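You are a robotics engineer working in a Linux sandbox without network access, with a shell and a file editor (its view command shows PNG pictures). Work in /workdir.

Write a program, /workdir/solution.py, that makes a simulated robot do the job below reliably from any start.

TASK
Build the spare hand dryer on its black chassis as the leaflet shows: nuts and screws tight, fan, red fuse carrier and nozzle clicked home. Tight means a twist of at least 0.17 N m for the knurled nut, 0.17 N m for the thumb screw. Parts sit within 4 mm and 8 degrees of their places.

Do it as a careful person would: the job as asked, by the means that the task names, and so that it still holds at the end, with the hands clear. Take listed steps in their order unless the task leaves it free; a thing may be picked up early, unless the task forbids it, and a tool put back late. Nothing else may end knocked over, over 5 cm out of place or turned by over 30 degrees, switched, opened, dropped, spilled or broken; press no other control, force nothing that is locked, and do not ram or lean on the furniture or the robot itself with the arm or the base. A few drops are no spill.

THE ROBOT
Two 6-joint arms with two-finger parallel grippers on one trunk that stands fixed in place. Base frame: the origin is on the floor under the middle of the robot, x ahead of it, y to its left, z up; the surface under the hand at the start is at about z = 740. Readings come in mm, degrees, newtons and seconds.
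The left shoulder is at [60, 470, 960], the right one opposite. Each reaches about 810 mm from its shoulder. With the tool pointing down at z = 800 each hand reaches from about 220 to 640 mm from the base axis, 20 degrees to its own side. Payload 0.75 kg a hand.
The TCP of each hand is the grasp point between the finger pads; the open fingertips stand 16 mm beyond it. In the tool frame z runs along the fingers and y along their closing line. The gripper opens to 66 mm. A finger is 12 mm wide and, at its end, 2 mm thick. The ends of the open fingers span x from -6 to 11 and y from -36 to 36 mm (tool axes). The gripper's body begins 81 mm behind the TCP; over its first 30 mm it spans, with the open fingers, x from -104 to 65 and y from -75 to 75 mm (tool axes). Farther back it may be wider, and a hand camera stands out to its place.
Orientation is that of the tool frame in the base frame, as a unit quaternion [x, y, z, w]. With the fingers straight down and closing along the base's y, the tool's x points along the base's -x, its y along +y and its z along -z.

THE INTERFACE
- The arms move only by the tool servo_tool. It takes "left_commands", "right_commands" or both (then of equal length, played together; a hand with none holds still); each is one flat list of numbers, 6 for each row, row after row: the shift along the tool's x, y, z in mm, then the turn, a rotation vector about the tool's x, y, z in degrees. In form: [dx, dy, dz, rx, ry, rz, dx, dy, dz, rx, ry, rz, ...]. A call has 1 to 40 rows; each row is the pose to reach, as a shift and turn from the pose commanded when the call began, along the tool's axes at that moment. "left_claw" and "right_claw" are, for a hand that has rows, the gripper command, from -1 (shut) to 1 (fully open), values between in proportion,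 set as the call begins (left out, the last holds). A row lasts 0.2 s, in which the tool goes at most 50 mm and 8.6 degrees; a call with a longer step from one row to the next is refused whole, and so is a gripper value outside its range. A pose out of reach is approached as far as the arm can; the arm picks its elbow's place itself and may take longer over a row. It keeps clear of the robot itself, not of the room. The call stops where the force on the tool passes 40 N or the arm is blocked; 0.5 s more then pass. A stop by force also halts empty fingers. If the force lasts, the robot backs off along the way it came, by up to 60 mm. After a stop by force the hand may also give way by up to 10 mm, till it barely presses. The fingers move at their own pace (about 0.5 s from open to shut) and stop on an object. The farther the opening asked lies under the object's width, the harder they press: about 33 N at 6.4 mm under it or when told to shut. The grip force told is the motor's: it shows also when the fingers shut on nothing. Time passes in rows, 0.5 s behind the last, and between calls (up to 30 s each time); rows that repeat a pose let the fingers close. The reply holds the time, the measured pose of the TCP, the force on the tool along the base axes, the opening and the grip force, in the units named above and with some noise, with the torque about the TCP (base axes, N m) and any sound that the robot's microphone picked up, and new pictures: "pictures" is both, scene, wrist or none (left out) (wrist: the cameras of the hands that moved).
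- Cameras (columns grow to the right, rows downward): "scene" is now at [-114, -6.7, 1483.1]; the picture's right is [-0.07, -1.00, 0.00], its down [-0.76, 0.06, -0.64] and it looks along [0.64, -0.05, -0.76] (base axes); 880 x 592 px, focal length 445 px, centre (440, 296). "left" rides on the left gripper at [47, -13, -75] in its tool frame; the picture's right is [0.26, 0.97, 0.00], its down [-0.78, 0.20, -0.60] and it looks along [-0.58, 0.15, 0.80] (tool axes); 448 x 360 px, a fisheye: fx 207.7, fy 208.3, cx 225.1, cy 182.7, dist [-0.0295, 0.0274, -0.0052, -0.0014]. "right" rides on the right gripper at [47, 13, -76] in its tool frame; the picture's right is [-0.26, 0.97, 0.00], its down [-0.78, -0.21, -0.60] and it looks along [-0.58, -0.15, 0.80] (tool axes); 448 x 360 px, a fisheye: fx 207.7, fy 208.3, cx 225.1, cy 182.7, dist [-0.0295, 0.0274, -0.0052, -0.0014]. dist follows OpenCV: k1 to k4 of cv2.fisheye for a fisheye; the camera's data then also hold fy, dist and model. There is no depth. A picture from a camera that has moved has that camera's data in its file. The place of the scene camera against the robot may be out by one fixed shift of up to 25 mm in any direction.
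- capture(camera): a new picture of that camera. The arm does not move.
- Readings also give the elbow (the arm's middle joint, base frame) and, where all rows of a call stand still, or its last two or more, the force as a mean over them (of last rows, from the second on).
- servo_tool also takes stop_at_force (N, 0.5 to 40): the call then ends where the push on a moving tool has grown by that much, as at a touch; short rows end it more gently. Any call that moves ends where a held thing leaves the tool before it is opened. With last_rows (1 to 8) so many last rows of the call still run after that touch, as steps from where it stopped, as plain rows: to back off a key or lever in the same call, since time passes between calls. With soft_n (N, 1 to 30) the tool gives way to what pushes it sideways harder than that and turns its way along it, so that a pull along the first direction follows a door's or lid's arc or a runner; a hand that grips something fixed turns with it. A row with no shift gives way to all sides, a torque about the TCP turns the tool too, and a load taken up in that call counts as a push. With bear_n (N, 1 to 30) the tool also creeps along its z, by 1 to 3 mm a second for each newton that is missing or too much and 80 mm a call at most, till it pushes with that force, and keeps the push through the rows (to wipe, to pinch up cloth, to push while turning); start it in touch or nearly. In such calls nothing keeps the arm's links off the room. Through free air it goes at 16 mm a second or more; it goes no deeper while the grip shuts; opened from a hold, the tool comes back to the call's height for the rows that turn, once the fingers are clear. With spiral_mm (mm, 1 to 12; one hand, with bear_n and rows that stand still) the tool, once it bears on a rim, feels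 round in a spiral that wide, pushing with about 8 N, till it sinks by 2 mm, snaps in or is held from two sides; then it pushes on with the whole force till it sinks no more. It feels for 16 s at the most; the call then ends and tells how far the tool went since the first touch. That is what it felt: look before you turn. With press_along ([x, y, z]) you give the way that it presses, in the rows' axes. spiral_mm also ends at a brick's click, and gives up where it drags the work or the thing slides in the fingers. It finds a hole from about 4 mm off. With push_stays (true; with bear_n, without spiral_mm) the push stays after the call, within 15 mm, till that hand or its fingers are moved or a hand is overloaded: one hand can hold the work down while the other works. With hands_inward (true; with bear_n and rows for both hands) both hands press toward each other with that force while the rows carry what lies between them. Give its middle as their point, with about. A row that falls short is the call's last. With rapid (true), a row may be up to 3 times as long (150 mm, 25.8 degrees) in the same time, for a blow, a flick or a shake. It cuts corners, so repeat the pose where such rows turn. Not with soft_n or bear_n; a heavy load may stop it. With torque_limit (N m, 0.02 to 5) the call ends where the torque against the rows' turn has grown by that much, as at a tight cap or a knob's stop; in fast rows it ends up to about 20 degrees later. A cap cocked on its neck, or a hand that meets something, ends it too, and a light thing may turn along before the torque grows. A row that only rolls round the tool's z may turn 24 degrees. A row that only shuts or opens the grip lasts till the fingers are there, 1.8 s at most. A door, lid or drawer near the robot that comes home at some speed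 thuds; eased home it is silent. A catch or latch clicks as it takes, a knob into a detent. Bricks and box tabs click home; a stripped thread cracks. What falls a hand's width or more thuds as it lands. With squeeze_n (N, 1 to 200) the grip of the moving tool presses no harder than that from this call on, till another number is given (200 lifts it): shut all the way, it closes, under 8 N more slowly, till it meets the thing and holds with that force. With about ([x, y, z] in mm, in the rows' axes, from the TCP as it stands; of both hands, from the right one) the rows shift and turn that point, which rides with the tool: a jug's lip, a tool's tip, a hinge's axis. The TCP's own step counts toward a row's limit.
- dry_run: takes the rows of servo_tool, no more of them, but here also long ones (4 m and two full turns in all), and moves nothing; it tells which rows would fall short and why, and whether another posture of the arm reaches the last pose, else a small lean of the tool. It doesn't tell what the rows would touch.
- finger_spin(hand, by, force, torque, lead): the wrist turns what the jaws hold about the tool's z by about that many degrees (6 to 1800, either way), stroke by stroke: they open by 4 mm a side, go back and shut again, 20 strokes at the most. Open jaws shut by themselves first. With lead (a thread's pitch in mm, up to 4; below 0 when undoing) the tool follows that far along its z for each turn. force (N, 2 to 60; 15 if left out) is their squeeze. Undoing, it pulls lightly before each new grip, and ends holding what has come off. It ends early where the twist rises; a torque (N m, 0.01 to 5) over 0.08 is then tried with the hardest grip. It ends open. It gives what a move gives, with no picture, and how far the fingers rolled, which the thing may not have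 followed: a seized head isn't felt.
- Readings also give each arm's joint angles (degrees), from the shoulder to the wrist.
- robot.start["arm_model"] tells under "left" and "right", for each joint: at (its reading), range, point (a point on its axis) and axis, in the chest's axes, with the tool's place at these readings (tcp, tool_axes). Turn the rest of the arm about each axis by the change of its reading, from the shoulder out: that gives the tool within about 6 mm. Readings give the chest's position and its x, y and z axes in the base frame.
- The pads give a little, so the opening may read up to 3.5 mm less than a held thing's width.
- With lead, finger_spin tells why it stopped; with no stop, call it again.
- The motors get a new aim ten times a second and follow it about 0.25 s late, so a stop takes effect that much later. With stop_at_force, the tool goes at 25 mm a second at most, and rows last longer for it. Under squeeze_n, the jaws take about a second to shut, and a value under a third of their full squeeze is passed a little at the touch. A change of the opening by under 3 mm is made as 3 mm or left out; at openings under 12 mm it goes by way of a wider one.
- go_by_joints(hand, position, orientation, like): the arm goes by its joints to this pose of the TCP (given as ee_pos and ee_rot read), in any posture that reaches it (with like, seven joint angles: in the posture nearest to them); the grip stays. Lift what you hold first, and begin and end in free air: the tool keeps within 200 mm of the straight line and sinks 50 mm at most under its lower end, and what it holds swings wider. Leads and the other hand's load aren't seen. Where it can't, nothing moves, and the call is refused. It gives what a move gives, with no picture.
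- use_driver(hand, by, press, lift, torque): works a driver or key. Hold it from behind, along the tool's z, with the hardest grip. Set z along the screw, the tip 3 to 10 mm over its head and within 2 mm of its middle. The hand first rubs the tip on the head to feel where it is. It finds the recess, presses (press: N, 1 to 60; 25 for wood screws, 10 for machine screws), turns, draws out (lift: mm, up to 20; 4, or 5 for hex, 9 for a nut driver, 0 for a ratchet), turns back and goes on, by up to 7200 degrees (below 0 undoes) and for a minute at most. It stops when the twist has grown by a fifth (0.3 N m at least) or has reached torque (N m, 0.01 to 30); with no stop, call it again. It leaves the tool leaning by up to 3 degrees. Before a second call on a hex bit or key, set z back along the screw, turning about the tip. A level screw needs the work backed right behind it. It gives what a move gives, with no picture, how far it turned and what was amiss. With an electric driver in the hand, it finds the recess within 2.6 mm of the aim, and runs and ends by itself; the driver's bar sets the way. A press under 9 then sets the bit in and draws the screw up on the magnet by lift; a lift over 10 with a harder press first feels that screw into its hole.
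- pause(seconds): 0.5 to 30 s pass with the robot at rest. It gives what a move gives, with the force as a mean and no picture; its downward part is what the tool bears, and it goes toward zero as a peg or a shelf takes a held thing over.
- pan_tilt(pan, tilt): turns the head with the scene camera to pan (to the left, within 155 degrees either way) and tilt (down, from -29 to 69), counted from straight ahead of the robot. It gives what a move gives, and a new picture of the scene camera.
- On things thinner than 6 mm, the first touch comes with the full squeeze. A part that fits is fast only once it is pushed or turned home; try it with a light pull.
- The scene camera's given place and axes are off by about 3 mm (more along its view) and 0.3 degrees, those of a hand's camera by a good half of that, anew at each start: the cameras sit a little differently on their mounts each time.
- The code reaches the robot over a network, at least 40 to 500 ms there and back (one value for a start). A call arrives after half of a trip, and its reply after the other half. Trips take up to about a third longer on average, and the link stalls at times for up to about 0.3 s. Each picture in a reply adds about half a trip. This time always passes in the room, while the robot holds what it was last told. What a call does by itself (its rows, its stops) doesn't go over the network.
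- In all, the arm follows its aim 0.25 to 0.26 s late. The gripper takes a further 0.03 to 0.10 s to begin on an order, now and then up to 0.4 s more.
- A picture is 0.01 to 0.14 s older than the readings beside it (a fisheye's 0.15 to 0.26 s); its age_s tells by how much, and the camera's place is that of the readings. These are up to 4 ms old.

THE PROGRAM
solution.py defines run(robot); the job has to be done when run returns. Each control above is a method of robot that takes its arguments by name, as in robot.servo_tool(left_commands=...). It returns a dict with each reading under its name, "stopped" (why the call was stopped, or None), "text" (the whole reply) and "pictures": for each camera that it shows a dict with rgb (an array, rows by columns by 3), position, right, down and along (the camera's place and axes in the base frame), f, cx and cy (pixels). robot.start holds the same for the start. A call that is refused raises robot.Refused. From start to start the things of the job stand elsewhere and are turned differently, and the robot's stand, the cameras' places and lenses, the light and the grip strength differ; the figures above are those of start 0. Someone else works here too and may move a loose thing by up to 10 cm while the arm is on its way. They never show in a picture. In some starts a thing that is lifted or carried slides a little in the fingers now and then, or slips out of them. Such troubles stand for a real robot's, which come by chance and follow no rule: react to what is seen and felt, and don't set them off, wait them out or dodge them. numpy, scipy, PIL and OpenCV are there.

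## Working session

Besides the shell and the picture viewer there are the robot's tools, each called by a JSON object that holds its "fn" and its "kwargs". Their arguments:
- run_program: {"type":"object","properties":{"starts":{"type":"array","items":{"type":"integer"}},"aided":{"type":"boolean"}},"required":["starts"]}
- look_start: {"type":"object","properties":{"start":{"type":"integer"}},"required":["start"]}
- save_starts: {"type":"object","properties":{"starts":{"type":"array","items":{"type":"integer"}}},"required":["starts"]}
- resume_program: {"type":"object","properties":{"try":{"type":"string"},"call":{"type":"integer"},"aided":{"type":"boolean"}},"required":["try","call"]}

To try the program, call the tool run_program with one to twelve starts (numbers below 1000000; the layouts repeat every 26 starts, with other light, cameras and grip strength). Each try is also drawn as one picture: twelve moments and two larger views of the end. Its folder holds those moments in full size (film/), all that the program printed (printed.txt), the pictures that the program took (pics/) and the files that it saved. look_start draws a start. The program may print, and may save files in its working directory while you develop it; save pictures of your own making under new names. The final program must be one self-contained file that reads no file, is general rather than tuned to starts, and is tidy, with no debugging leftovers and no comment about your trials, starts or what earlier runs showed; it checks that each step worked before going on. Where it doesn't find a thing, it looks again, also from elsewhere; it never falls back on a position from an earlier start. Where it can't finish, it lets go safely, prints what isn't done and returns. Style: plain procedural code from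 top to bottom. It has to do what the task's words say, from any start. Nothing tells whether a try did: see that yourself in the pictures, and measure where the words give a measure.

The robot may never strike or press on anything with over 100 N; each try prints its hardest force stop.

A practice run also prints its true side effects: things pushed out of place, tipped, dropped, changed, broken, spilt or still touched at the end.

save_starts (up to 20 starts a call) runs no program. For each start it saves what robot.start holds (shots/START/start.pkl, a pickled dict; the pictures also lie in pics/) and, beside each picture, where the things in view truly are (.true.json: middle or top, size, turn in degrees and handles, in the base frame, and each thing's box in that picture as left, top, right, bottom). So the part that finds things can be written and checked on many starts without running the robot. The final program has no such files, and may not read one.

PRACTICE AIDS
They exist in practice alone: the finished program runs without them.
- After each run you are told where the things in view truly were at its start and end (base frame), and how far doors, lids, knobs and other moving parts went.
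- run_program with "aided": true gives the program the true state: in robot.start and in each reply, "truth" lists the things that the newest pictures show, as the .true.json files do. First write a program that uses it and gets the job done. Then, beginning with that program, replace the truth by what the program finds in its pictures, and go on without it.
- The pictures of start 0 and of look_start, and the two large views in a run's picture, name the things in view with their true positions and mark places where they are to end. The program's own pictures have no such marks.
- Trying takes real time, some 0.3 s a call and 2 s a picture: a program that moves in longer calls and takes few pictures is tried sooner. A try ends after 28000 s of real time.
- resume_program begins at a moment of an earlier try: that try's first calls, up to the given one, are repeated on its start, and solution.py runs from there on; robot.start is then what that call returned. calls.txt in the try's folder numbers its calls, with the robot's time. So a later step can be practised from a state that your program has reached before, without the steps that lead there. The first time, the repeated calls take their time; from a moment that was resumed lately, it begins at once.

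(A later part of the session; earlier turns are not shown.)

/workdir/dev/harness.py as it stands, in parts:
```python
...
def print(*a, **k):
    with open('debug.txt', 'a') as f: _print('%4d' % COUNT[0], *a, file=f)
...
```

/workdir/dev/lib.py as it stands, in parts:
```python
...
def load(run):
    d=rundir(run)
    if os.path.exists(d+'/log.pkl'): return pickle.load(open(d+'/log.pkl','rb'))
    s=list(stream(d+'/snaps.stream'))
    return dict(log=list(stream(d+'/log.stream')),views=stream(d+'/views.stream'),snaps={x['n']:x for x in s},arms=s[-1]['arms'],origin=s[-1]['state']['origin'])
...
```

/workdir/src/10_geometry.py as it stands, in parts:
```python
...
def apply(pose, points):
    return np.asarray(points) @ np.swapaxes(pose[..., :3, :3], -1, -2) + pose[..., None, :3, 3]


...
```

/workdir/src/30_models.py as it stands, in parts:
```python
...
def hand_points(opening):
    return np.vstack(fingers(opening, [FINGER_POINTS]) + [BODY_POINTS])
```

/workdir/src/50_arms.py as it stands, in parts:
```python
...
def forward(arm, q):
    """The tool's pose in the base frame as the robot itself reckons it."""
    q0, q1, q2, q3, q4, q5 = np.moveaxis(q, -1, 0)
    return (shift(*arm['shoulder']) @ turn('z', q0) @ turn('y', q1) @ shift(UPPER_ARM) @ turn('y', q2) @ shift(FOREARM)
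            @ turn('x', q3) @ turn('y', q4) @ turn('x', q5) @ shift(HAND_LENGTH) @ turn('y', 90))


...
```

```bash
cd /workdir; cat > dev/b1.py <<'E'
exec(open('/workdir/dev/lib.py').read())
import collections
D=[d for k in range(3) for d in pickle.load(open(f'runs/040_start{k}/body.pkl','rb'))]
print(collections.Counter(d[3] for d in D))
A={h:dict(shoulder=np.array([60,470*s,960.])) for h,s in (('left',1),('right',-1))}
good=[];bad=[];gq=[];bq=[]
for h,path,k,why in D:
    ok=path[8:] if k is None else path[8:k]
    if len(ok): good+=list(forward(A[h],ok[::-1][::3])); gq+=list(ok[::-1][::3])
    if k is not None and 'body' in why: bad.append(forward(A[h],path[k])); bq.append(path[k])
good=np.array(good); bad=np.array(bad); print(len(good),len(bad))
pickle.dump((good,bad,np.array(gq),np.array(bq)),open('dev/body.pkl','wb'))
P=hand_points(66)
G=apply(good,P); B=apply(bad,P)
# for each x limit, z limit: how deep the hand goes into the box
res=[]
for X in range(130,240,5):
  for Z in range(840,1000,5):
    g=np.minimum(X-G[...,0],Z-G[...,2]).max(1); b=np.minimum(X-B[...,0],Z-B[...,2]).max(1)
    res.append(((g>0).sum()+(b<0).sum(),X,Z,(g>0).sum(),(b<0).sum()))
print(sorted(res)[:5])
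_,X,Z,_,_=min(res); g=np.minimum(X-G[...,0],Z-G[...,2]); b=np.minimum(X-B[...,0],Z-B[...,2])
print(np.percentile(b.max(1),[0,1,5,10,25,50,75,100]),np.percentile(g.max(1),[90,95,99,100]))
for i in np.argsort(b.max(1))[:25]: print(b[i].max().round(),P[b[i].argmax()].round(),B[i,b[i].argmax()].round(),np.round(bq[i]))
E
python3 dev/b1.py
```

```text
Counter({'': 780, "the arm would meet the robot's body": 235, 'joint 6 at its end (1 is at the shoulder)': 91, 'the arm is stretched': 77, 'joint 5 at its end (1 is at the shoulder)': 11, 'joint 4 at its end (1 is at the shoulder)': 4, 'joint 2 at its end (1 is at the shoulder)': 1, 'joint 5, 6 at its end (1 is at the shoulder)': 1})
11227 235
[(np.int64(147), 170, 840, np.int64(76), np.int64(71)), (np.int64(157), 175, 840, np.int64(113), np.int64(44)), (np.int64(167), 170, 845, np.int64(108), np.int64(59)), (np.int64(170), 165, 840, np.int64(62), np.int64(108)), (np.int64(177), 165, 845, np.int64(83), np.int64(94))]
[-84.66 -53.14 -31.12 -13.51  -1.55   4.23   9.54 107.35] [-61.87 -35.59  -2.83 104.67]
-85.0 [-108.  -29.  -88.] [188. 542. 925.] [  38. -114.  146.  -38.   90.  -46.]
-58.0 [-1. 33. 15.] [ 228. -445.  898.] [ -48. -112.  150.   38.   76.   47.]
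-54.0 [  9. -34.  15.] [178. 452. 894.] [  38. -136.  152.  -34.   70.  152.]
-52.0 [ 9. 34. 15.] [ 171. -496.  892.] [ 10. -91. 132.  -4.  87. 166.]
-49.0 [ -1. -34.  15.] [214. 493. 889.] [  30. -107.  138.  -14.   74.  -69.]
-46.0 [-1. 34. 15.] [ 158. -451.  886.] [  24. -112.  141.  -15.   70.  -30.]
-44.0 [-15.  51. -15.] [ 183. -440.  884.] [ 61. -95. 145. -42.  82.  32.]
-43.0 [-39. -79. -77.] [ 195. -545.  883.] [-64. -94. 154.  61.  82. -56.]
-38.0 [-28. -63. -50.] [ 208. -471.  876.] [-19. -93. 144.  -0.  32. 158.]
-35.0 [ -1. -34.  15.] [164. 462. 875.] [ -14. -129.  150.    3.   56.  103.]
-35.0 [ 9. 33. 15.] [ 205. -469.  859.] [ 32. -76. 129. -20.  86. 111.]
-33.0 [  9. -34.  15.] [ 168. -482.  873.] [   3. -116.  145.  -13.   61.  130.]
-30.0 [-1. 33. 15.] [ 167. -504.  870.] [  7. -53. 119. -16.  89. -69.]
-27.0 [-108.   29.  -88.] [ 161. -482.  867.] [ -4. -82. 143.  50.  35. 119.]
-23.0 [-1. 34. 15.] [ 167. -467.  863.] [  -3. -111.  145.   -6.   60.  -29.]
-20.0 [ 9. 34. 15.] [190. 566. 860.] [  74. -102.  146.  -32.   68.  107.]
-19.0 [ -1. -34.  15.] [ 181. -553.  859.] [  3. -83. 135. -23.  80. -72.]
-19.0 [ 68.  -9. -58.] [ 189. -400.  858.] [ 41. -72. 134. -33.  81. 143.]
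-18.0 [ 26. -63. -42.] [ 184. -581.  858.] [ -71.  -85.  145.   38.   73. -111.]
-16.0 [-108.   29.  -88.] [ 165. -380.  856.] [ 57. -89. 148. -50.  80. -12.]
-16.0 [-1. 33. 15.] [ 186. -460.  837.] [  2. -67. 125.   7.  84. 131.]
-15.0 [-1. 34. 15.] [ 173. -512.  855.] [ -10. -112.  147.   -1.   51. -124.]
-15.0 [-1. 34. 15.] [ 173. -529.  855.] [ -22. -105.  143.   -2.   51. -101.]
-14.0 [ -7. -41.   2.] [ 184. -514.  850.] [ -28. -103.  146.    0.   43.  125.]
-13.0 [-1. 33. 15.] [ 167. -502.  853.] [  5. -56. 121. -18.  85. -40.]
```

```bash
cd /workdir; ls; wc -l src/*.py; nproc; free -g; ls runs | tail -30
```

```text
ck
dev
pics
runs
shots
solution.py
src
start0
   79 src/10_geometry.py
  106 src/20_shapes.py
   87 src/30_models.py
  218 src/40_vision.py
  185 src/50_arms.py
   67 src/55_kinds.py
  117 src/60_room.py
  176 src/70_looking.py
  209 src/75_finding.py
   99 src/80_planning.py
  205 src/85_handling.py
  148 src/87_fastening.py
  129 src/90_steps.py
 1825 total
2
               total        used        free      shared  buff/cache   available
Mem:               3           0           3           0           0           3
Swap:              0           0           0
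024_start0
025_start0
026_start0
027_start0
028_start0
029_start0
030_start0
031_start0
032_start0
033_start0
034_start0
035_start0
036_start0
037_start0
038_start26
038_start27
038_start29
038_start30
038_start34
038_start36
038_start42
038_start45
038_start60
038_start71
038_start84
038_start97
039_start0
040_start0
040_start1
040_start2
```

```bash
cd /workdir; cat src/10_geometry.py src/50_arms.py src/55_kinds.py src/60_room.py
```

```text
"""Builds the spare hand dryer on its chassis.

All places are in the world frame: the middle of the chassis on top of the grey board, x away
from the robot, y to its left, z up. Lengths are in mm, angles in degrees, poses 4 x 4 matrices.
"""
import cv2
import numpy as np
from scipy.spatial import ConvexHull
from scipy.spatial.transform import Rotation

EYE = np.eye(4)
inv = np.linalg.inv
norm = np.linalg.norm


# ---------------------------------------------------------------- geometry

def turn(axis, degrees):
    """Rotation about 'x', 'y' or 'z'; an array of angles gives an array of poses."""
    i, j = {'x': (1, 2), 'y': (2, 0), 'z': (0, 1)}[axis]
    pose = np.zeros(np.shape(degrees) + (4, 4)) + EYE
    pose[..., i, i] = pose[..., j, j] = np.cos(np.radians(degrees))
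    pose[..., j, i] = np.sin(np.radians(degrees))
    pose[..., i, j] = -pose[..., j, i]
    return pose


def shift(x=0.0, y=0.0, z=0.0):
    offset = np.stack(np.broadcast_arrays(x, y, z), -1)
    pose = np.zeros(offset.shape[:-1] + (4, 4)) + EYE
    pose[..., :3, 3] = offset
    return pose


def twist(vector):
    """The pose made of a shift and a rotation vector."""
    pose = shift(*vector[:3])
    pose[:3, :3] = Rotation.from_rotvec(vector[3:], degrees=True).as_matrix()
    return pose


def untwist(pose):
    spin = Rotation.from_matrix(pose[..., :3, :3]).as_rotvec(degrees=True)
    return np.concatenate([pose[..., :3, 3], spin], -1)


def nudge(pose, vector):
    """The pose shifted along, and turned on its spot about, the world's axes."""
    return shift(*pose[:3, 3]) @ twist(vector) @ shift(*-pose[:3, 3]) @ pose


def gap(pose, goal):
    """The nudge that takes a pose to the goal."""
    return np.r_[goal[:3, 3] - pose[:3, 3], untwist(goal @ inv(pose))[3:]]


def apply(pose, points):
    return np.asarray(points) @ np.swapaxes(pose[..., :3, :3], -1, -2) + pose[..., None, :3, 3]


def products(*factors):
    """Every product of one pose from each factor."""
    poses = EYE[None]
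    for factor in factors:
        poses = (poses[:, None] @ np.reshape(factor, (-1, 4, 4))).reshape(-1, 4, 4)
    return poses


def grid(*ranges):
    return np.stack(np.meshgrid(*ranges, indexing='ij'), -1).reshape(-1, len(ranges))


def unit(vectors):
    return vectors / (norm(vectors, axis=-1, keepdims=True) + 1e-9)


def angle_between(a, b):
    return np.degrees(np.arccos(np.clip((unit(np.asarray(a, float)) * unit(np.asarray(b, float))).sum(-1), -1, 1)))


# ---------------------------------------------------------------- the arms

# Joints here: waist, shoulder and elbow (both positive downward), forearm roll, wrist bend, tool roll.
UPPER_ARM, FOREARM, HAND_LENGTH = 305.9, 300.0, 199.7
JOINT_ZERO = np.array([0, 78.77, 11.22, 0, 0, 0])
JOINT_LOW = np.array([-120, -150, 22, -160, 14, -170])
JOINT_HIGH = np.array([120, -11, 160, 160, 120, 170])
# About how far a joint rests beyond its command, and how far either way of that its friction can hold it.
SAG = np.array([0, 1.0, 0.8, 0, 0, 0])
PLAY = np.array([0.3, 0.82, 0.2, 0.1, 0.1, 0.2])
WIDEST = 66.0
PAD = np.array([4.0, 0.0, 12.0])

STATE = dict(robot=None, reading=None, origin=EYE, scene=None, clicked=False)
ARMS = {}
PARTS = []


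class Trouble(Exception):
    """A step did not go as it should."""


def call(control, **arguments):
    try:
        reply = getattr(STATE['robot'], control)(**arguments)
    except STATE['robot'].Refused as refusal:
        raise Trouble('the robot refused: %s' % refusal)
    if 'left_ee_pos' in reply:
        STATE['reading'] = reply
    if any(sound in str(reply.get('heard')) for sound in ('snap', 'click')):
        STATE['clicked'] = True
    return reply


def reading(arm, name):
    return np.array(STATE['reading'][arm['name'] + '_' + name], float)


def forward(arm, q):
    """The tool's pose in the base frame as the robot itself reckons it."""
    q0, q1, q2, q3, q4, q5 = np.moveaxis(q, -1, 0)
    return (shift(*arm['shoulder']) @ turn('z', q0) @ turn('y', q1) @ shift(UPPER_ARM) @ turn('y', q2) @ shift(FOREARM)
            @ turn('x', q3) @ turn('y', q4) @ turn('x', q5) @ shift(HAND_LENGTH) @ turn('y', 90))


def shoulder_and_elbow(out, up):
    bend = np.arccos(np.clip((out ** 2 + up ** 2 - UPPER_ARM ** 2 - FOREARM ** 2) / (2 * UPPER_ARM * FOREARM), -1, 1))
    rise = np.arctan2(up, out) + np.arctan2(FOREARM * np.sin(bend), UPPER_ARM + FOREARM * np.cos(bend))
    return np.degrees(-rise), np.degrees(bend)


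def backward(arm, poses):
    x, y, z = np.moveaxis(poses[..., :3, 3] - HAND_LENGTH * poses[..., :3, 2] - arm['shoulder'], -1, 0)
    waist = np.degrees(np.arctan2(y, x))
    shoulder, elbow = shoulder_and_elbow(np.hypot(x, y), z)
    wrist = turn('y', -shoulder - elbow) @ turn('z', -waist) @ poses @ turn('y', -90)
    return np.stack([waist, shoulder, elbow, np.degrees(np.arctan2(wrist[..., 1, 0], -wrist[..., 2, 0])),
                     np.degrees(np.arccos(np.clip(wrist[..., 0, 0], -1, 1))),
                     np.degrees(np.arctan2(wrist[..., 0, 1], wrist[..., 0, 2]))], -1)


def jacobian(arm, q):
    """The tool's nudge for a degree of each joint."""
    pose = forward(arm, q)
    return np.array([gap(pose, moved) for moved in forward(arm, q + 0.01 * np.eye(6))]).T * 100


def joints(arm):
    """The measured joints, with the finer reading of the tool's place worked in."""
    q = (reading(arm, 'joint angles')[[0, 1, 3, 4, 5, 6]] - JOINT_ZERO) * arm['signs']
    return q + np.linalg.pinv(jacobian(arm, q)[:3]) @ (reading(arm, 'ee_pos') - forward(arm, q)[:3, 3])


def footing(arm, tuning):
    return shift(*-STATE['origin'][:3, 3]) @ shift(*arm['shoulder']) @ twist(tuning[6:12]) @ shift(*-arm['shoulder'])


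def tool_pose(arm, q=None, tuning=None):
    """Where the tool truly is in the world. The tuning holds the errors of the joints' zeros,
    of the arm's footing and of the camera's mount."""
    tuning = arm['tuning'] if tuning is None else tuning
    return footing(arm, tuning) @ forward(arm, (joints(arm) if q is None else q) + tuning[:6])


def solve(arm, poses):
    return backward(arm, inv(footing(arm, arm['tuning'])) @ poses) - arm['tuning'][:6]


def leeway(q):
    """Degrees to the nearest end of a joint's range; negative out of reach."""
    return np.minimum(q - JOINT_LOW, JOINT_HIGH - q).min(-1)


def make_arm(name, start):
    side = 1 if name == 'left' else -1
    arm = dict(name=name, side=side, signs=np.array([-side, 1, 1, -side, 1, -side]), held=None, sightings=[], exact=False,
               shoulder=np.array(start['chest position']).round() + (60, 470 * side, 0), tuning=np.zeros(18),
               sag=SAG)
    arm['mount'] = inv(forward(arm, joints(arm))) @ camera_pose(start['pictures'][name])
    arm['command'] = joints(arm) - arm['sag']
    return arm


def send(arm, commands, opening=None, **options):
    """Plays joint commands, one a row, and keeps track of the last command."""
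    if opening is not None:
        options[arm['name'] + '_claw'] = float(np.clip(2 * opening / WIDEST - 1, -1, 1))
    for first in range(0, len(commands), 40):
        batch = np.array(commands[first:first + 40])
        rows = untwist(inv(forward(arm, arm['command'])) @ forward(arm, batch))
        reply = call('servo_tool', **{arm['name'] + '_commands': rows.ravel().tolist()}, **options)
        if reply['stopped']:
            arm.update(command=joints(arm) - arm['sag'], exact=False)
            raise Trouble('the %s arm was %s' % (arm['name'], reply['stopped']))
        arm['command'] = batch[-1]
    return reply


def stay(arm, rows=1, opening=None, **options):
    return send(arm, [arm['command']] * rows, opening, **options)


def paced(arm, path, pace):
    """Cuts a joint path into rows of at most pace mm or degrees, with a soft start and end."""
    steps = np.linspace(0, len(path) - 1, 8 * len(path))
    path = np.column_stack([np.interp(steps, np.arange(len(path)), column) for column in np.transpose(path)])
    poses = forward(arm, path)
    moves = untwist(inv(poses[:-1]) @ poses[1:])
    effort = np.r_[0, np.cumsum(np.maximum(norm(moves[:, :3], axis=1) / pace, norm(moves[:, 3:], axis=1) / min(pace, 7.5)) + 1e-9)]
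    count = int(effort[-1] + 3)
    speeds = np.minimum(np.minimum(np.arange(1, count + 1) / 2, np.arange(count, 0, -1) / 3), 1)
    marks = np.cumsum(speeds) / speeds.sum() * effort[-1]
    return np.column_stack([np.interp(marks, effort, column) for column in path.T])


def glide(arm, legs, free=True, wait=0, **options):
    """Takes the joints along paths, each at its pace, after waiting so many rows. Each joint sags and sticks,
    so its command leads it by its play; in free air the sag is learnt anew from where the joint comes to rest."""
    start = joints(arm)
    lead = np.clip(arm['command'] + arm['sag'] - start, -PLAY, PLAY)
    commands, last = [arm['command']] * (1 + wait), start
    for path, pace in legs:
        if len(legs) > 1 and abs(path - last).max() < 0.05:
            continue
        for q in paced(arm, np.vstack([last, path]), pace):
            lead = np.clip(lead + (q - last) * 20, -PLAY, PLAY)
            commands += in_rows(arm, commands[-1], q + lead - arm['sag'])
            last = q
        commands.append(commands[-1])
    send(arm, commands[1:] or commands, **options)
    if free:
        end = joints(arm)
        driven = (abs(lead) > 0.99 * PLAY) & (abs(end - start) > 0.06)
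        trust = np.clip(abs(end - start).max() / 8, 0.5, 1)
        arm['sag'] = arm['sag'] + driven * trust * (end + lead - arm['command'] - arm['sag'])


def in_rows(arm, command, following):
    """A step from one command to the next, in as many rows as it takes."""
    step = untwist(inv(forward(arm, command)) @ forward(arm, following))
    return list(np.linspace(command, following, int(max(norm(step[:3]) / 48, norm(step[3:]) / 8.4)) + 2)[1:])


def straight(arm, goal):
    """The joint path that takes the tool to the goal along a line."""
    start = tool_pose(arm)
    whole = gap(start, goal)
    count = int(norm(whole[:3]) / 8 + norm(whole[3:]) / 4) + 1
    return solve(arm, np.array([nudge(start, whole * (k + 1) / count) for k in range(count)]))


def move(arm, goal, pace=25.0, **options):
    path = straight(arm, goal)
    if leeway(path).min() < -4.5:
        raise Trouble('the arm does not reach')
    glide(arm, [(path, pace)], **options)


def settle(arm, goal, within):
    """Brings the pads to where they are in the goal pose."""
    for _ in range(4):
        if norm(gap(tool_pose(arm) @ shift(*PAD), goal @ shift(*PAD)) * (1, 1, 0.7, 0.6, 0.6, 0.6)) < within:
            break
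        move(arm, goal)


# ---------------------------------------------------------------- the kinds of parts

ROUND, HALVES = turn('z', np.arange(0, 360, 15)), turn('z', [0, 180])
UPRIGHT, FLAT, ON_END, UPSIDE_DOWN = EYE, turn('x', 90), turn('y', 90), turn('x', 180)
ACROSS = {'y': EYE, 'x': turn('z', 90), 'z': turn('x', 90), 'any': ROUND[:12]}


def distinct(poses, alike):
    """The poses without those that look like an earlier one."""
    kept = [poses[0]]
    for pose in poses:
        if abs((np.array(kept)[:, None] @ alike - pose)[..., :3, :3]).max((2, 3)).min() > 0.08:
            kept.append(pose)
    return np.array(kept)


def make_kind(name, form, alike, rests, clue, holds, count=1):
    """alike: the moves that leave the part looking the same. rests: the ways it can lie.
    clue: a colour that gives it away, at what height, and the radius of that patch.
    holds, the best first: where the pads take it, across which of its axes, and its width there."""
    low, high = form['corners'].min(0), form['corners'].max(0)
    radius = norm(form['corners'] - (low + high) / 2, axis=1).max()
    lies = products(turn('z', np.arange(0, 360, 15 if radius < 60 else 7.5)), rests)
    swaps = products(shift(*(low + high) / 2), turn('y', [0, 90, 180, 270]), HALVES, shift(*-(low + high) / 2))
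    swaps = [swap for swap in swaps if norm(apply(swap, form['corners']).min(0) - low) < 4
             and abs(np.array(rests)[:, 2, 2] - swap[2, 2]).min() < 0.1]
    grips, widths, flaws = [], [], []
    for rank, (point, axis, width) in enumerate(holds):
        tools = products(shift(*point), ACROSS[axis], turn('y', np.arange(0, 360, 10)), HALVES, shift(*-PAD))
        hand = hand_points(width + 5)
        clear = np.array([max(depth_in(hull, apply(tool, hand)).max() for hull in form['hulls']) < -1.5 for tool in tools])
        grips += list(tools[clear])
        widths += [width] * clear.sum()
        flaws += [4 * rank] * clear.sum()
    return dict(name=name, form=form, alike=alike, round=len(alike) >= len(ROUND), middle=(low + high) / 2,
                radius=radius, lies=distinct(lies, alike), swaps=distinct(swaps, alike)[1:], clue=clue,
                points=np.vstack([surface_points(corners, 3 + radius / 8) for corners in form['solids']]),
                grips=np.array(grips), widths=np.array(widths), flaws=np.array(flaws, float), count=count)


def either_way_up(height):
    return products(ROUND, [EYE, shift(z=height) @ UPSIDE_DOWN])


BOX_RESTS = [UPRIGHT, FLAT, ON_END, UPSIDE_DOWN]
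KINDS = {kind['name']: kind for kind in [
    make_kind('chassis', CHASSIS, EYE[None], [UPRIGHT], ('black', DECK, 60), []),
    make_kind('cover', COVER, EYE[None], [UPRIGHT], ('white', 92, 60), [((-36, 0, 98.5), 'x', 45)]),
    make_kind('fuse carrier', FUSE, HALVES, BOX_RESTS, ('red', 10, 8),
              [((0, 0, 21), 'y', 14), ((0, 0, 19), 'x', 28), ((0, 0, 14), 'z', 28)]),
    make_kind('capacitor', CAPACITOR, ROUND, [UPRIGHT, ON_END, UPSIDE_DOWN], ('purple', 15, 8),
              [((0, 0, 40), 'y', 24), ((0, 0, 26), 'y', 24)]),
    make_kind('air filter', FILTER, HALVES, BOX_RESTS, ('blue', 30, 12),
              [((0, 0, 42), 'y', 16), ((0, 0, 28), 'x', 58), ((0, 0, 28), 'z', 56)]),
    make_kind('sensor board', SENSOR, HALVES, [UPRIGHT, turn('x', 94)], ('green', 20, 12),
              [((0, 0, 43), 'y', 9), ((0, 0, 22), 'x', 56)]),
    make_kind('fan wheel', FAN, ROUND, [UPRIGHT, ON_END, UPSIDE_DOWN], ('orange', 12, 20), [((0, 0, 6), 'y', 56)]),
    make_kind('screw holder', HOLDER, HALVES, [UPRIGHT], ('wood', 14, 13), [((0, 0, 7), 'x', 30)]),
    make_kind('heater cassette', HEATER, HALVES, BOX_RESTS, ('tan', 30, 14),
              [((0, 0, 42), 'y', 20), ((0, 0, 28), 'z', 56)]),
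    make_kind('motor', MOTOR, EYE[None], [UPRIGHT], ('brass', 33, 4), [((0, 0, 18), 'any', 44)]),
    make_kind('knurled nut', NUT, either_way_up(14), [UPRIGHT, ON_END], ('brass', 8, 9), [((0, 0, 7.5), 'y', 23)], count=2),
    make_kind('nozzle', NOZZLE, HALVES, [UPRIGHT], ('busy', 25, 20), [((0, 0, 13), 'any', 54)]),
    make_kind('thumb screw', SCREW, ROUND, [UPRIGHT, ON_END, UPSIDE_DOWN], ('dark', 13, 9), [((0, 0, 16.5), 'y', 24)], count=2),
    make_kind('motor mount', MOUNT, either_way_up(12), [UPRIGHT, ON_END], ('dark', 5, 8), [((0, 0, 6.5), 'y', 20)], count=2)]}

# ---------------------------------------------------------------- keeping clear of things

MAP_CORNER = np.array([-450, -800])
MAP_SIZE = np.array([850, 1600])
TABLE = -9.0


def named(name):
    return [part for part in PARTS if part['kind']['name'] == name]


def things(skip=None):
    """The shape and the pose of all that stands on the board."""
    return [(part['kind']['form'], part['pose']) for part in PARTS if part is not skip and part['pose'] is not None]


def blockers(skip=None):
    return [hull for form, pose in things(skip) for hull in placed_hulls(form, pose)]


def relief(margin, skip=None):
    """The height of everything over the table, a mm a cell, widened by a margin."""
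    heights = np.full(MAP_SIZE[::-1], TABLE, np.float32)
    bodies = [apply(pose, corners) for form, pose in things(skip) + [(BOARD, EYE), (BACKDROP, EYE)]
              for corners in form['solids']]
    for corners in sorted(bodies, key=lambda corners: corners[:, 2].max()):
        top = float(corners[:, 2].max())
        outline = cv2.convexHull((corners[:, :2] - MAP_CORNER).round().astype(np.int32))
        cv2.fillConvexPoly(heights, outline, top)
        cv2.polylines(heights, [outline], True, top, max(1, int(2 * margin)))
    return heights


def hazards(margin, skip=None):
    """The relief, filled up to the height of the tallest part that lies nobody knows where."""
    lost = [2 * min(part['kind']['radius'], 62) for part in PARTS if part['pose'] is None and part is not skip]
    return np.maximum(relief(margin, skip), np.float32(max(lost, default=TABLE)))


def height_at(heights, points):
    cells = np.clip(points[..., :2] + (0.5 - MAP_CORNER).astype(np.float32), 0, MAP_SIZE - 1).astype(np.int32)
    return heights[cells[..., 1], cells[..., 0]]


def headroom(heights, poses, points):
    """For each pose, by how much the nearest of the points stays above the relief."""
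    rooms = []
    for batch in np.array_split(poses.astype(np.float32), len(poses) // 300 + 1):
        placed = apply(batch, points.astype(np.float32))
        rooms.append((placed[..., 2] - height_at(heights, placed)).min(1, initial=1e3))
    return np.concatenate(rooms)


def load_points(arm):
    """Points over the hand and over what it holds."""
    points = hand_points(reading(arm, 'opening'))
    if arm['held'] is None:
        return points
    return np.vstack([points, apply(arm['hold'], arm['held']['kind']['points'])])


def raised(q, height):
    """The joints with the wrist so much higher, and drawn in if it must be."""
    bends = np.radians([q[1], q[1] + q[2]])
    out, up = np.cos(bends) @ (UPPER_ARM, FOREARM), height - np.sin(bends) @ (UPPER_ARM, FOREARM)
    return np.r_[q[0], shoulder_and_elbow(min(out, np.sqrt(594 ** 2 - up ** 2)), up), q[3:]]


def column(arm, q, heights, points):
    """The joint path straight up from q till the points are clear of the relief."""
    pose = tool_pose(arm, q)
    rise = max(0, 16 - headroom(heights, pose[None], points)[0])
    path = solve(arm, shift(z=np.linspace(0, rise, int(rise / 8) + 2)) @ pose)
    return np.clip(path, JOINT_LOW - 6, JOINT_HIGH + 4)


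def travel(arm, goal, **options):
    """Goes to the goal joints: straight up out of what is near, over the lowest arch that clears
    everything, and straight down."""
    heights, points = hazards(12, arm['held']), load_points(arm)
    up, down = column(arm, joints(arm), heights, points), column(arm, goal, heights, points)[::-1]
    best = None
    for rise, drop in sorted(grid(*[[0, 30, 70, 120, 190, 270]] * 2), key=sum):
        corners = [up[-1], raised(up[-1], rise), raised(down[0], drop), down[0]]
        path = np.vstack([np.linspace(a, b, int(abs(a - b).max() / 1.5) + 2) for a, b in zip(corners, corners[1:])])
        rooms = headroom(heights, tool_pose(arm, path), points)
        room = rooms.min() - np.clip(min(rooms[0], rooms[-1]), 12, 28)
        if best is None or room > best[0] + 1:
            best = room, path
        if room > -3:
            break
    glide(arm, [(up, 15), (best[1], 40 if arm['held'] is None else 30)], **options)
    if abs(down[0] - down[-1]).max() > 0.2:
        glide(arm, [(down, 12)])


def parking_joints(arm):
    return np.array([8 * arm['side'], -97, 100, 0, 87, 0])


def park(arm):
    """Takes the arm aside. There it is given a known command, if a stop has left that in doubt."""
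    if abs(joints(arm) - parking_joints(arm)).max() > 5:
        travel(arm, parking_joints(arm))
    if not arm['exact']:
        pose = forward(arm, parking_joints(arm))
        call('go_by_joints', hand=arm['name'], position=pose[:3, 3].tolist(),
             orientation=Rotation.from_matrix(pose[:3, :3]).as_quat().tolist())
        arm.update(command=parking_joints(arm), sag=SAG, exact=True)


def use(arm):
    """Parks the other arm, to give this one (or the scene camera) the whole table."""
    for other in ARMS.values():
        if other is not arm:
            park(other)
```

```bash
cd /workdir; cat src/70_looking.py src/75_finding.py
```

```text
# ---------------------------------------------------------------- taking pictures, and tuning the arms by them

# Standard deviations: of the tuning before any picture, and of what it leaves open in each picture.
TUNING_SPREAD = np.r_[[2.5] * 6, 25, 25, 10, 0.2, 0.2, 0.5, [0.4] * 3, [0.2] * 3]
JITTER = np.array([0.5, 0.5, 0.5, 0.12, 0.12, 0.12])


def hand_camera(arm, q, tuning):
    return tool_pose(arm, q, tuning) @ arm['mount'] @ twist(tuning[12:])


def camera_slopes(arm, q, tuning):
    """The hand camera's nudge for a unit of each tuning value."""
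    pose = hand_camera(arm, q, tuning)
    return np.array([gap(pose, hand_camera(arm, q, tuning + step)) for step in 0.01 * np.eye(18)]).T * 100


def lever(point):
    """Turns a nudge about the point into the same motion about the world's origin."""
    return np.block([[np.eye(3), np.radians(np.cross(np.eye(3), point))], [np.zeros((3, 3)), np.eye(3)]])


def retune(arm):
    """Finds the tuning that best explains where the chassis was seen from."""
    for _ in range(3):
        normal, pull = np.diag(TUNING_SPREAD ** -2.0), -arm['tuning'] / TUNING_SPREAD ** 2
        for q, seen, weight in arm['sightings']:
            slopes, miss = camera_slopes(arm, q, arm['tuning']), gap(hand_camera(arm, q, arm['tuning']), seen)
            normal, pull = normal + slopes.T @ weight @ slopes, pull + slopes.T @ weight @ miss
        arm['tuning'] = arm['tuning'] + np.linalg.solve(normal, pull)
    arm['doubt'] = inv(normal)


def snap(arm):
    """A view from a hand's camera, placed by the arm's joints."""
    picture = stay(arm, 2, pictures='wrist')['pictures'][arm['name']]
    q = joints(arm)
    view = make_view(picture, hand_camera(arm, q, arm['tuning']))
    view.update(hand=arm['name'], q=q, tool=tool_pose(arm, q))
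    if arm['held'] is not None:
        arm['held']['pose'] = view['tool'] @ arm['hold']
    blank_out(view, dict(solids=fingers(reading(arm, 'opening'))), view['tool'])
    balance(view, blockers())
    return view


def spread_seen(view, pose, looseness=2.0):
    """The covariance of the nudge by which a thing at this pose may seem off in a hand's view."""
    arm = ARMS[view['hand']]
    slopes, carry = camera_slopes(arm, view['q'], arm['tuning']), lever(view['pose'][:3, 3] - pose[:3, 3])
    return carry @ (slopes @ arm['doubt'] @ slopes.T + np.diag((looseness * JITTER) ** 2)) @ carry.T


def learn_from(arm, view):
    """Mends the arm's tuning by where the view shows the chassis, if it shows enough of it."""
    spread, guess = spread_seen(view, EYE, 1), EYE
    reach = min(3 * np.sqrt(spread.diagonal()[:2].max()), 60)
    if reach > 8:
        turns = products(shift(z=np.array([-15, 0, 15])), turn('z', [-6, -3, 0, 3, 6]))
        guess = slide(CHASSIS, turns, [view], reach, max(2, reach / 15))[0]
    radii = (8, 6, 5, 4, 3, 3, 2, 2) if reach > 8 else (5, 4, 3, 2, 2)
    seen, information, matched, length = fit(CHASSIS, guess, [view], spread, radii, EYE)
    if matched > max(150, 0.35 * length):
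        camera = inv(seen) @ view['pose']
        carry = lever(camera[:3, 3])
        covariance = inv(carry.T @ information @ carry + 1e-6 * np.eye(6)) + np.diag(JITTER ** 2)
        arm['sightings'].append((view['q'], camera, inv(covariance)))
        retune(arm)


def viewpoints(arm, target, distances, lift=12, room=25):
    """Joints from which the camera sees the target, lift degrees above the picture's middle,
    and the directions from the target to the camera."""
    around = np.arange(0, 360, 24)
    eyes = products(shift(*target), turn('z', around), turn('y', [8, 22, 36, 50]), turn('z', around),
                    shift(z=np.array(distances)), turn('x', 180))
    poses = eyes @ inv(arm['mount'] @ turn('x', lift))
    q = solve(arm, poses)
    good = np.nonzero((leeway(q) > 3) & (poses[:, 2, 2] < -0.4))[0]
    good = good[headroom(hazards(room), poses[good], hand_points(WIDEST)[::2]) > room]
    return q[good], eyes[good, :3, 3]


def look(target, distance, others=(), steep=0.6, lift=12, skip=None):
    """A view of the target by the hand that has one most easily, from above and from another
    side than the other views."""
    best, hulls = None, blockers(skip)
    for arm in ARMS.values():
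        q, eyes = viewpoints(arm, target, distance * np.array([1, 1.25, 1.6]), lift, 18)
        costs = (steep * angle_between(eyes - target, (0, 0, 1)) + 60 * norm(eyes - target, axis=1) / distance
                 + 0.06 * abs(q - joints(arm)).sum(1))
        for side in [(0, 0, 3), (9, 9, 3), (-9, -9, 3), (9, -9, 3), (-9, 9, 3)]:
            costs += 20 * hidden(eyes, target + side, hulls)
        for view in others:
            costs += 1.5 * np.maximum(45 - angle_between(eyes - target, view['pose'][:3, 3] - target), 0)
        if len(q) and (best is None or costs.min() < best[0]):
            best = costs.min(), arm, q[costs.argmin()]
    if best is None:
        raise Trouble('no hand can see the place')
    _, arm, q = best
    use(arm)
    travel(arm, q)
    return snap(arm)


def find_mount(arm):
    """Mends the camera's place on the hand by the look of the open fingertips."""
    picture = stay(arm, pictures='wrist')['pictures'][arm['name']]
    view, opening = make_view(picture, arm['mount']), reading(arm, 'opening')
    view['clear'][:] = 0
    for tip in project(view, np.array([(5, opening / 2, 12), (5, -opening / 2, 12)])):
        cv2.circle(view['clear'], tuple(tip.astype(int)), 42, 1, -1)
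    form = shape(*[solid(corners, 'black', 2) for corners in fingers(opening, [FINGER_TIP])])
    guess = slide(form, [EYE], [view], 6, 1)[0]
    pose, _, matched, length = fit(form, guess, [view], [2, 2, 2, 0.05, 0.05, 0.05], (5, 4, 3, 2, 2, 2), EYE)
    if matched > 0.5 * length:
        arm['mount'] = inv(pose) @ arm['mount']
    return matched > 0.5 * length


def calibrate(arm):
    """Looks at the chassis from postures as unlike as can be, till the arm's errors are known."""
    use(arm)
    retune(arm)
    for _ in range(4):
        if find_mount(arm):
            break
        travel(arm, joints(arm) + (-6 * arm['side'], 0, 0, 0, 0, 25))
    options, eyes = viewpoints(arm, (-10, 0, DECK), [250, 310], lift=28, room=20)
    if len(options) < 12:
        raise Trouble('the chassis is out of the %s hand\'s sight' % arm['name'])
    novelty = 100 - angle_between(eyes, (0, 0, 1)) - 0.2 * abs(options[:, 3:] - joints(arm)[3:]).sum(1)
    for count in range(12):
        q = options[novelty.argmax()]
        distance = norm((options - q) * (2, 1.5, 1, 0.7, 1, 0.35), axis=1)
        novelty = np.minimum(novelty, distance) if count else distance
        travel(arm, q)
        learn_from(arm, snap(arm))
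        if len(arm['sightings']) >= 7:
            return
    raise Trouble('the %s hand\'s camera does not make out the chassis' % arm['name'])


def scene_view():
    use(None)
    picture = call('capture', camera='scene')['pictures']['scene']
    view = make_view(picture, inv(STATE['origin']) @ camera_pose(picture))
    balance(view, blockers())
    return view


def find_chassis():
    """Sets the world's origin where the scene camera sees the chassis."""
    for pan, tilt in [(-4, 48), (12, 52), (-20, 44)]:
        call('pan_tilt', pan=pan, tilt=tilt)
        view = scene_view()
        view['white'] = np.percentile(view['rgb'], 90, axis=(0, 1))
        guesses = [shift(x, y) for x, y in grid([-120, 0, 120], [-240, -120, 0, 120, 240])]
        for guess in slide(CHASSIS, guesses, [view], 60, 4)[:3]:
            pose, _, matched, length = fit(CHASSIS, guess, [view], [20, 20, 5, 0.3, 0.3, 1])
            if matched > 0.4 * length:
                STATE['origin'] = STATE['origin'] @ shift(*pose[:3, 3])
                return
    raise Trouble('the chassis is not to be seen')


def wake(robot):
    STATE.update(robot=robot, reading=robot.start, origin=shift(520, 0, 749))
    PARTS[:] = [dict(kind=kind, pose=None, home=False, flaws=kind['flaws'].copy())
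                for kind in KINDS.values() for _ in range(kind['count'])]
    named('chassis')[0].update(pose=EYE, home=True)
    for name in ('left', 'right'):
        ARMS[name] = make_arm(name, robot.start)
    for arm in ARMS.values():
        glide(arm, [(parking_joints(arm)[None], 40)])


# ---------------------------------------------------------------- finding the parts

SEARCH_X, SEARCH_Y = np.arange(-236, 181, 3), np.arange(-400, 456, 3)
SURE = 0.45
RIVALS = {'motor mount': 'thumb screw', 'thumb screw': 'motor mount'}


def middle_of(kind, pose):
    return apply(pose, kind['middle'])[0]


def misfit(kind, pose, goal):
    """How far, and by how many degrees, a part is from a goal, or from any pose that looks the same."""
    between = (inv(goal @ kind['alike']) @ pose)[:, :3, :3]
    if kind['round']:
        angle = np.arccos(min(between[:, 2, 2].max(), 1))
    else:
        angle = np.arccos(np.clip((np.trace(between, axis1=1, axis2=2).max() - 1) / 2, -1, 1))
    return norm(middle_of(kind, pose) - middle_of(kind, goal)), np.degrees(angle)


def without_known(views):
    """The views with the known things blanked out, but for the holder, in which screws may stand."""
    views = [dict(view, clear=view['clear'].copy(), hues={}) for view in views]
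    for view in views:
        for form, pose in things():
            if form is not HOLDER:
                blank_out(view, form, pose, 2)
    return views


def focus(views, spot, radius, skip=None):
    """The views that show a spot, each with the things that may hide some of what lies there."""
    cloud = spot + grid(*[np.linspace(-radius, radius, 5)] * 3)
    cloud[:, 2] = np.maximum(cloud[:, 2], 1)
    hulls, shown = blockers(skip), []
    for view in views:
        eye = view['pose'][:3, 3]
        view = dict(view, blockers=[hull for hull in hulls if hidden(cloud, eye, [hull]).any()])
        share = (sample(view['clear'], project(view, cloud)) * ~hidden(cloud, eye, view['blockers'])).mean()
        if share > 0.15:
            shown.append((share * view['focal'][0] / norm(eye - spot), view))
    return [view for _, view in sorted(shown, key=lambda entry: -entry[0])]


def clues(kind, views):
    """The spots where most views show the kind's telling colour and no known thing lies, the likeliest first."""
    colour, height, radius = kind['clue']
    points = grid(SEARCH_X, SEARCH_Y, [height]).reshape(len(SEARCH_X), len(SEARCH_Y), 3)
    total, weights = np.zeros(points.shape[:2]), np.full(points.shape[:2], 0.3)
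    for view in views:
        pixels, eye = project(view, points), view['pose'][:3, 3]
        weight = (view['focal'][0] / norm(points - eye, axis=2)) ** 2
        total += weight * sample(likeness(view, colour), pixels)
        weights += weight * sample(view['clear'], pixels)
    likely = cv2.GaussianBlur((total - 0.3) / weights, (0, 0), radius / 5)
    ground = height_at(relief(1), points)
    free = (ground < 1) | (abs(ground - 14) < 1.2) & (kind['form'] is SCREW)
    peaks = np.nonzero(free & (likely >= cv2.dilate(likely * free - ~free, np.ones((7, 7)))))
    return points[peaks][np.argsort(-likely[peaks])]


def resting_poses(kind, spot, heights):
    """The ways a part may lie at a spot: flat, or leaning where the ground falls away. Also how much the ground varies."""
    ring = grid(*[np.linspace(-1, 1, 9)] * 2, [0]) * (min(kind['radius'], 32) + 3)
    ground = np.minimum(height_at(heights, spot + ring), DECK + 2)
    lies = kind['lies']
    if np.ptp(ground) > 3 and kind['radius'] < 60:
        downhill = np.degrees(np.arctan2(*(-(ground - ground.mean()) @ ring)[1::-1]))
        lies = products(turn('z', downhill), turn('y', [0, 17, 34]), turn('z', -downhill), lies)
    poses = shift(*spot[:2]) @ lies @ shift(*-kind['middle'])
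    lowest = apply(poses, kind['form']['corners'])[..., 2].min(1)
    rises = -headroom(np.minimum(heights, DECK + 2), poses, kind['points'])
    level = abs(lies[:, 2, :3]).max(1) > 0.99
    sunk = [(shift(z=floor - lowest) @ poses)[level & (rises + lowest > floor + 3)] for floor in (TABLE, 0) if floor >= ground.min()]
    poses = np.vstack([shift(z=rises) @ poses] + sunk)
    return poses, np.ptp(ground)


def tidy(kind, pose):
    """A round part's pose spun so that its y axis is level."""
    if kind['round']:
        return pose @ turn('z', np.degrees(np.arctan2(pose[2, 1], pose[2, 0])))
    return pose


def examine(kind, spot, views, reach, skip=None):
    """The pose in which a part of this kind best suits the views around a spot, how well it does,
    and by how much better than when turned some other way."""
    views, form = focus(views, spot, reach + kind['radius'], skip)[:5], kind['form']
    if not views:
        return -1, 0, None
    heights = relief(0, skip)
    poses, uneven = resting_poses(kind, spot, heights)
    spread = [5, 5, 4, 10, 10, 10] if uneven > 3 else [5, 5, 1, 1, 1, 10]

    def tried(seed):
        pose, _, matched, length = fit(form, seed, views, spread, (7, 5, 4, 3, 2, 2))
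        afloat = np.clip(headroom(heights, pose[None], kind['points'])[0] / 3 - 1, 0, 1)
        return suits(form, pose, views)[0][0] + matched - (0.4 + afloat) * length, length, pose

    found = [tried(seed) for seed in slide(form, poses, views, reach, reach / 6)[:5 if kind['radius'] > 20 else 10]]
    best = max(found, key=lambda entry: entry[0])[2]
    found += [tried(best @ swap) for swap in kind['swaps']]
    score, length, pose = max(found, key=lambda entry: entry[0])
    others = [entry[0] for entry in found if misfit(kind, entry[2], pose)[1] > 20]
    return score / (length + 60), (score - max(others, default=0)) / min(length + 60, 600), tidy(kind, pose)


def work():
    """The part by which the work is seen: the chassis, till the cover hides it."""
    return [part for part in named('chassis') + named('cover') if part['home']][-1]


def overview():
    """Views of the whole table: the scene camera's, and the hands' from above."""
    views = [scene_view()]
    base, base_pose = work()['kind']['form'], work()['pose']
    seen, _, matched, length = fit(base, base_pose, views, [4, 4, 4, 0.2, 0.2, 0.2])
    if matched > 0.4 * length:
        views[0]['pose'] = base_pose @ inv(seen) @ views[0]['pose']
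    for x, y in [(60, -170), (60, -330), (-140, -330), (-140, -170), (-160, -30),
                 (-150, 110), (-140, 240), (-130, 380), (50, 380), (60, 260), (60, 140)]:
        views.append(look(np.array([x, y, 10.0]), 230, steep=1.5, lift=15))
    return views


def guesses(kind, views, searched=()):
    """Poses where the views may show a part of this kind, the likeliest first."""
    views, found = without_known(views), []
    spots = [spot for spot in clues(kind, views) if all(norm(spot[:2] - other[:2]) > 12 for other in searched)]
    for spot in spots[:8]:
        if all(norm(spot[:2] - middle_of(kind, pose)[:2]) > 12 for _, pose in found):
            quality, _, pose = examine(kind, spot, views, 6 + kind['radius'] / 3)
            if quality > 0.1:
                found.append((quality, pose))
            if quality > SURE + 0.2:
                break
    return [pose for _, pose in sorted(found, key=lambda entry: -entry[0])]


def inspect(part, spot):
    """Looks closely at a spot from several sides, till it is clear how the part lies there, or that it does not."""
    kind, views = part['kind'], []
    while len(views) < 5:
        views.append(look(spot, 110 + 1.3 * kind['radius'], views, 0.15, 12 + kind['radius'] / 8, part))
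        if len(views) > 1:
            quality, margin, pose = examine(kind, spot, views, 9 + kind['radius'] / 6, part)
            print('  inspect', kind['name'], spot.round(), len(views), round(quality, 2), round(margin, 2))
            if quality > SURE and margin > 0.12 or quality < 0.15 and len(views) > 2:
                break
    if quality < SURE - 0.1:
        return False
    if kind['name'] in RIVALS and examine(KINDS[RIVALS[kind['name']]], spot, views, 9, part)[0] > quality:
        return False
    part['pose'] = pose
    return True


def find(part, views):
    """Finds a part wherever the views hint at it; failing that, in new views."""
    part['pose'], searched = None, []
    for _ in range(3):
        for pose in guesses(part['kind'], views or overview(), searched)[:4]:
            part['pose'] = pose
            searched.append(middle_of(part['kind'], pose))
            if inspect(part, searched[-1]):
                return
            part['pose'] = None
        views = None
    raise Trouble('the %s is not to be found' % part['kind']['name'])


def take_stock():
    """Places every part roughly, so that the hands can go low, and then makes sure of each."""
    views, loose = overview(), [part for part in PARTS if not part['home']]
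    STATE['scene'] = views[0]['tone']
    for part in loose:
        part['pose'] = next(iter(guesses(part['kind'], views)), None)
    for part in sorted(loose, key=lambda part: 0 if part['pose'] is None else -part['pose'][1, 3]):
        if part['pose'] is None or not inspect(part, middle_of(part['kind'], part['pose'])):
            part['pose'] = None
    for part in loose:
        if part['pose'] is None:
            find(part, views)


def watch(doubtful=None):
    """Finds anew the part in doubt, and every loose one whose place has changed in the scene camera's picture."""
    view, spots = scene_view(), []
    change = norm(cv2.GaussianBlur(view['tone'] - STATE['scene'], (0, 0), 1), axis=2) / view['white'].mean()
    STATE['scene'] = view['tone']
    for part in PARTS:
        if part['pose'] is None:
            spots.append((part, None))
        elif not part['home']:
            pixels = project(view, apply(part['pose'], part['kind']['points']))
            if part is doubtful or (sample(change, pixels) > 0.15).mean() > 0.2:
                print('  watch', part['kind']['name'], round((sample(change, pixels) > 0.15).mean(), 2))
                spots.append((part, middle_of(part['kind'], part['pose'])))
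                part['pose'] = None
    for part, spot in spots:
        if spot is not None:
            inspect(part, spot)
    for part, _ in spots:
        if part['pose'] is None:
            find(part, [view])
```

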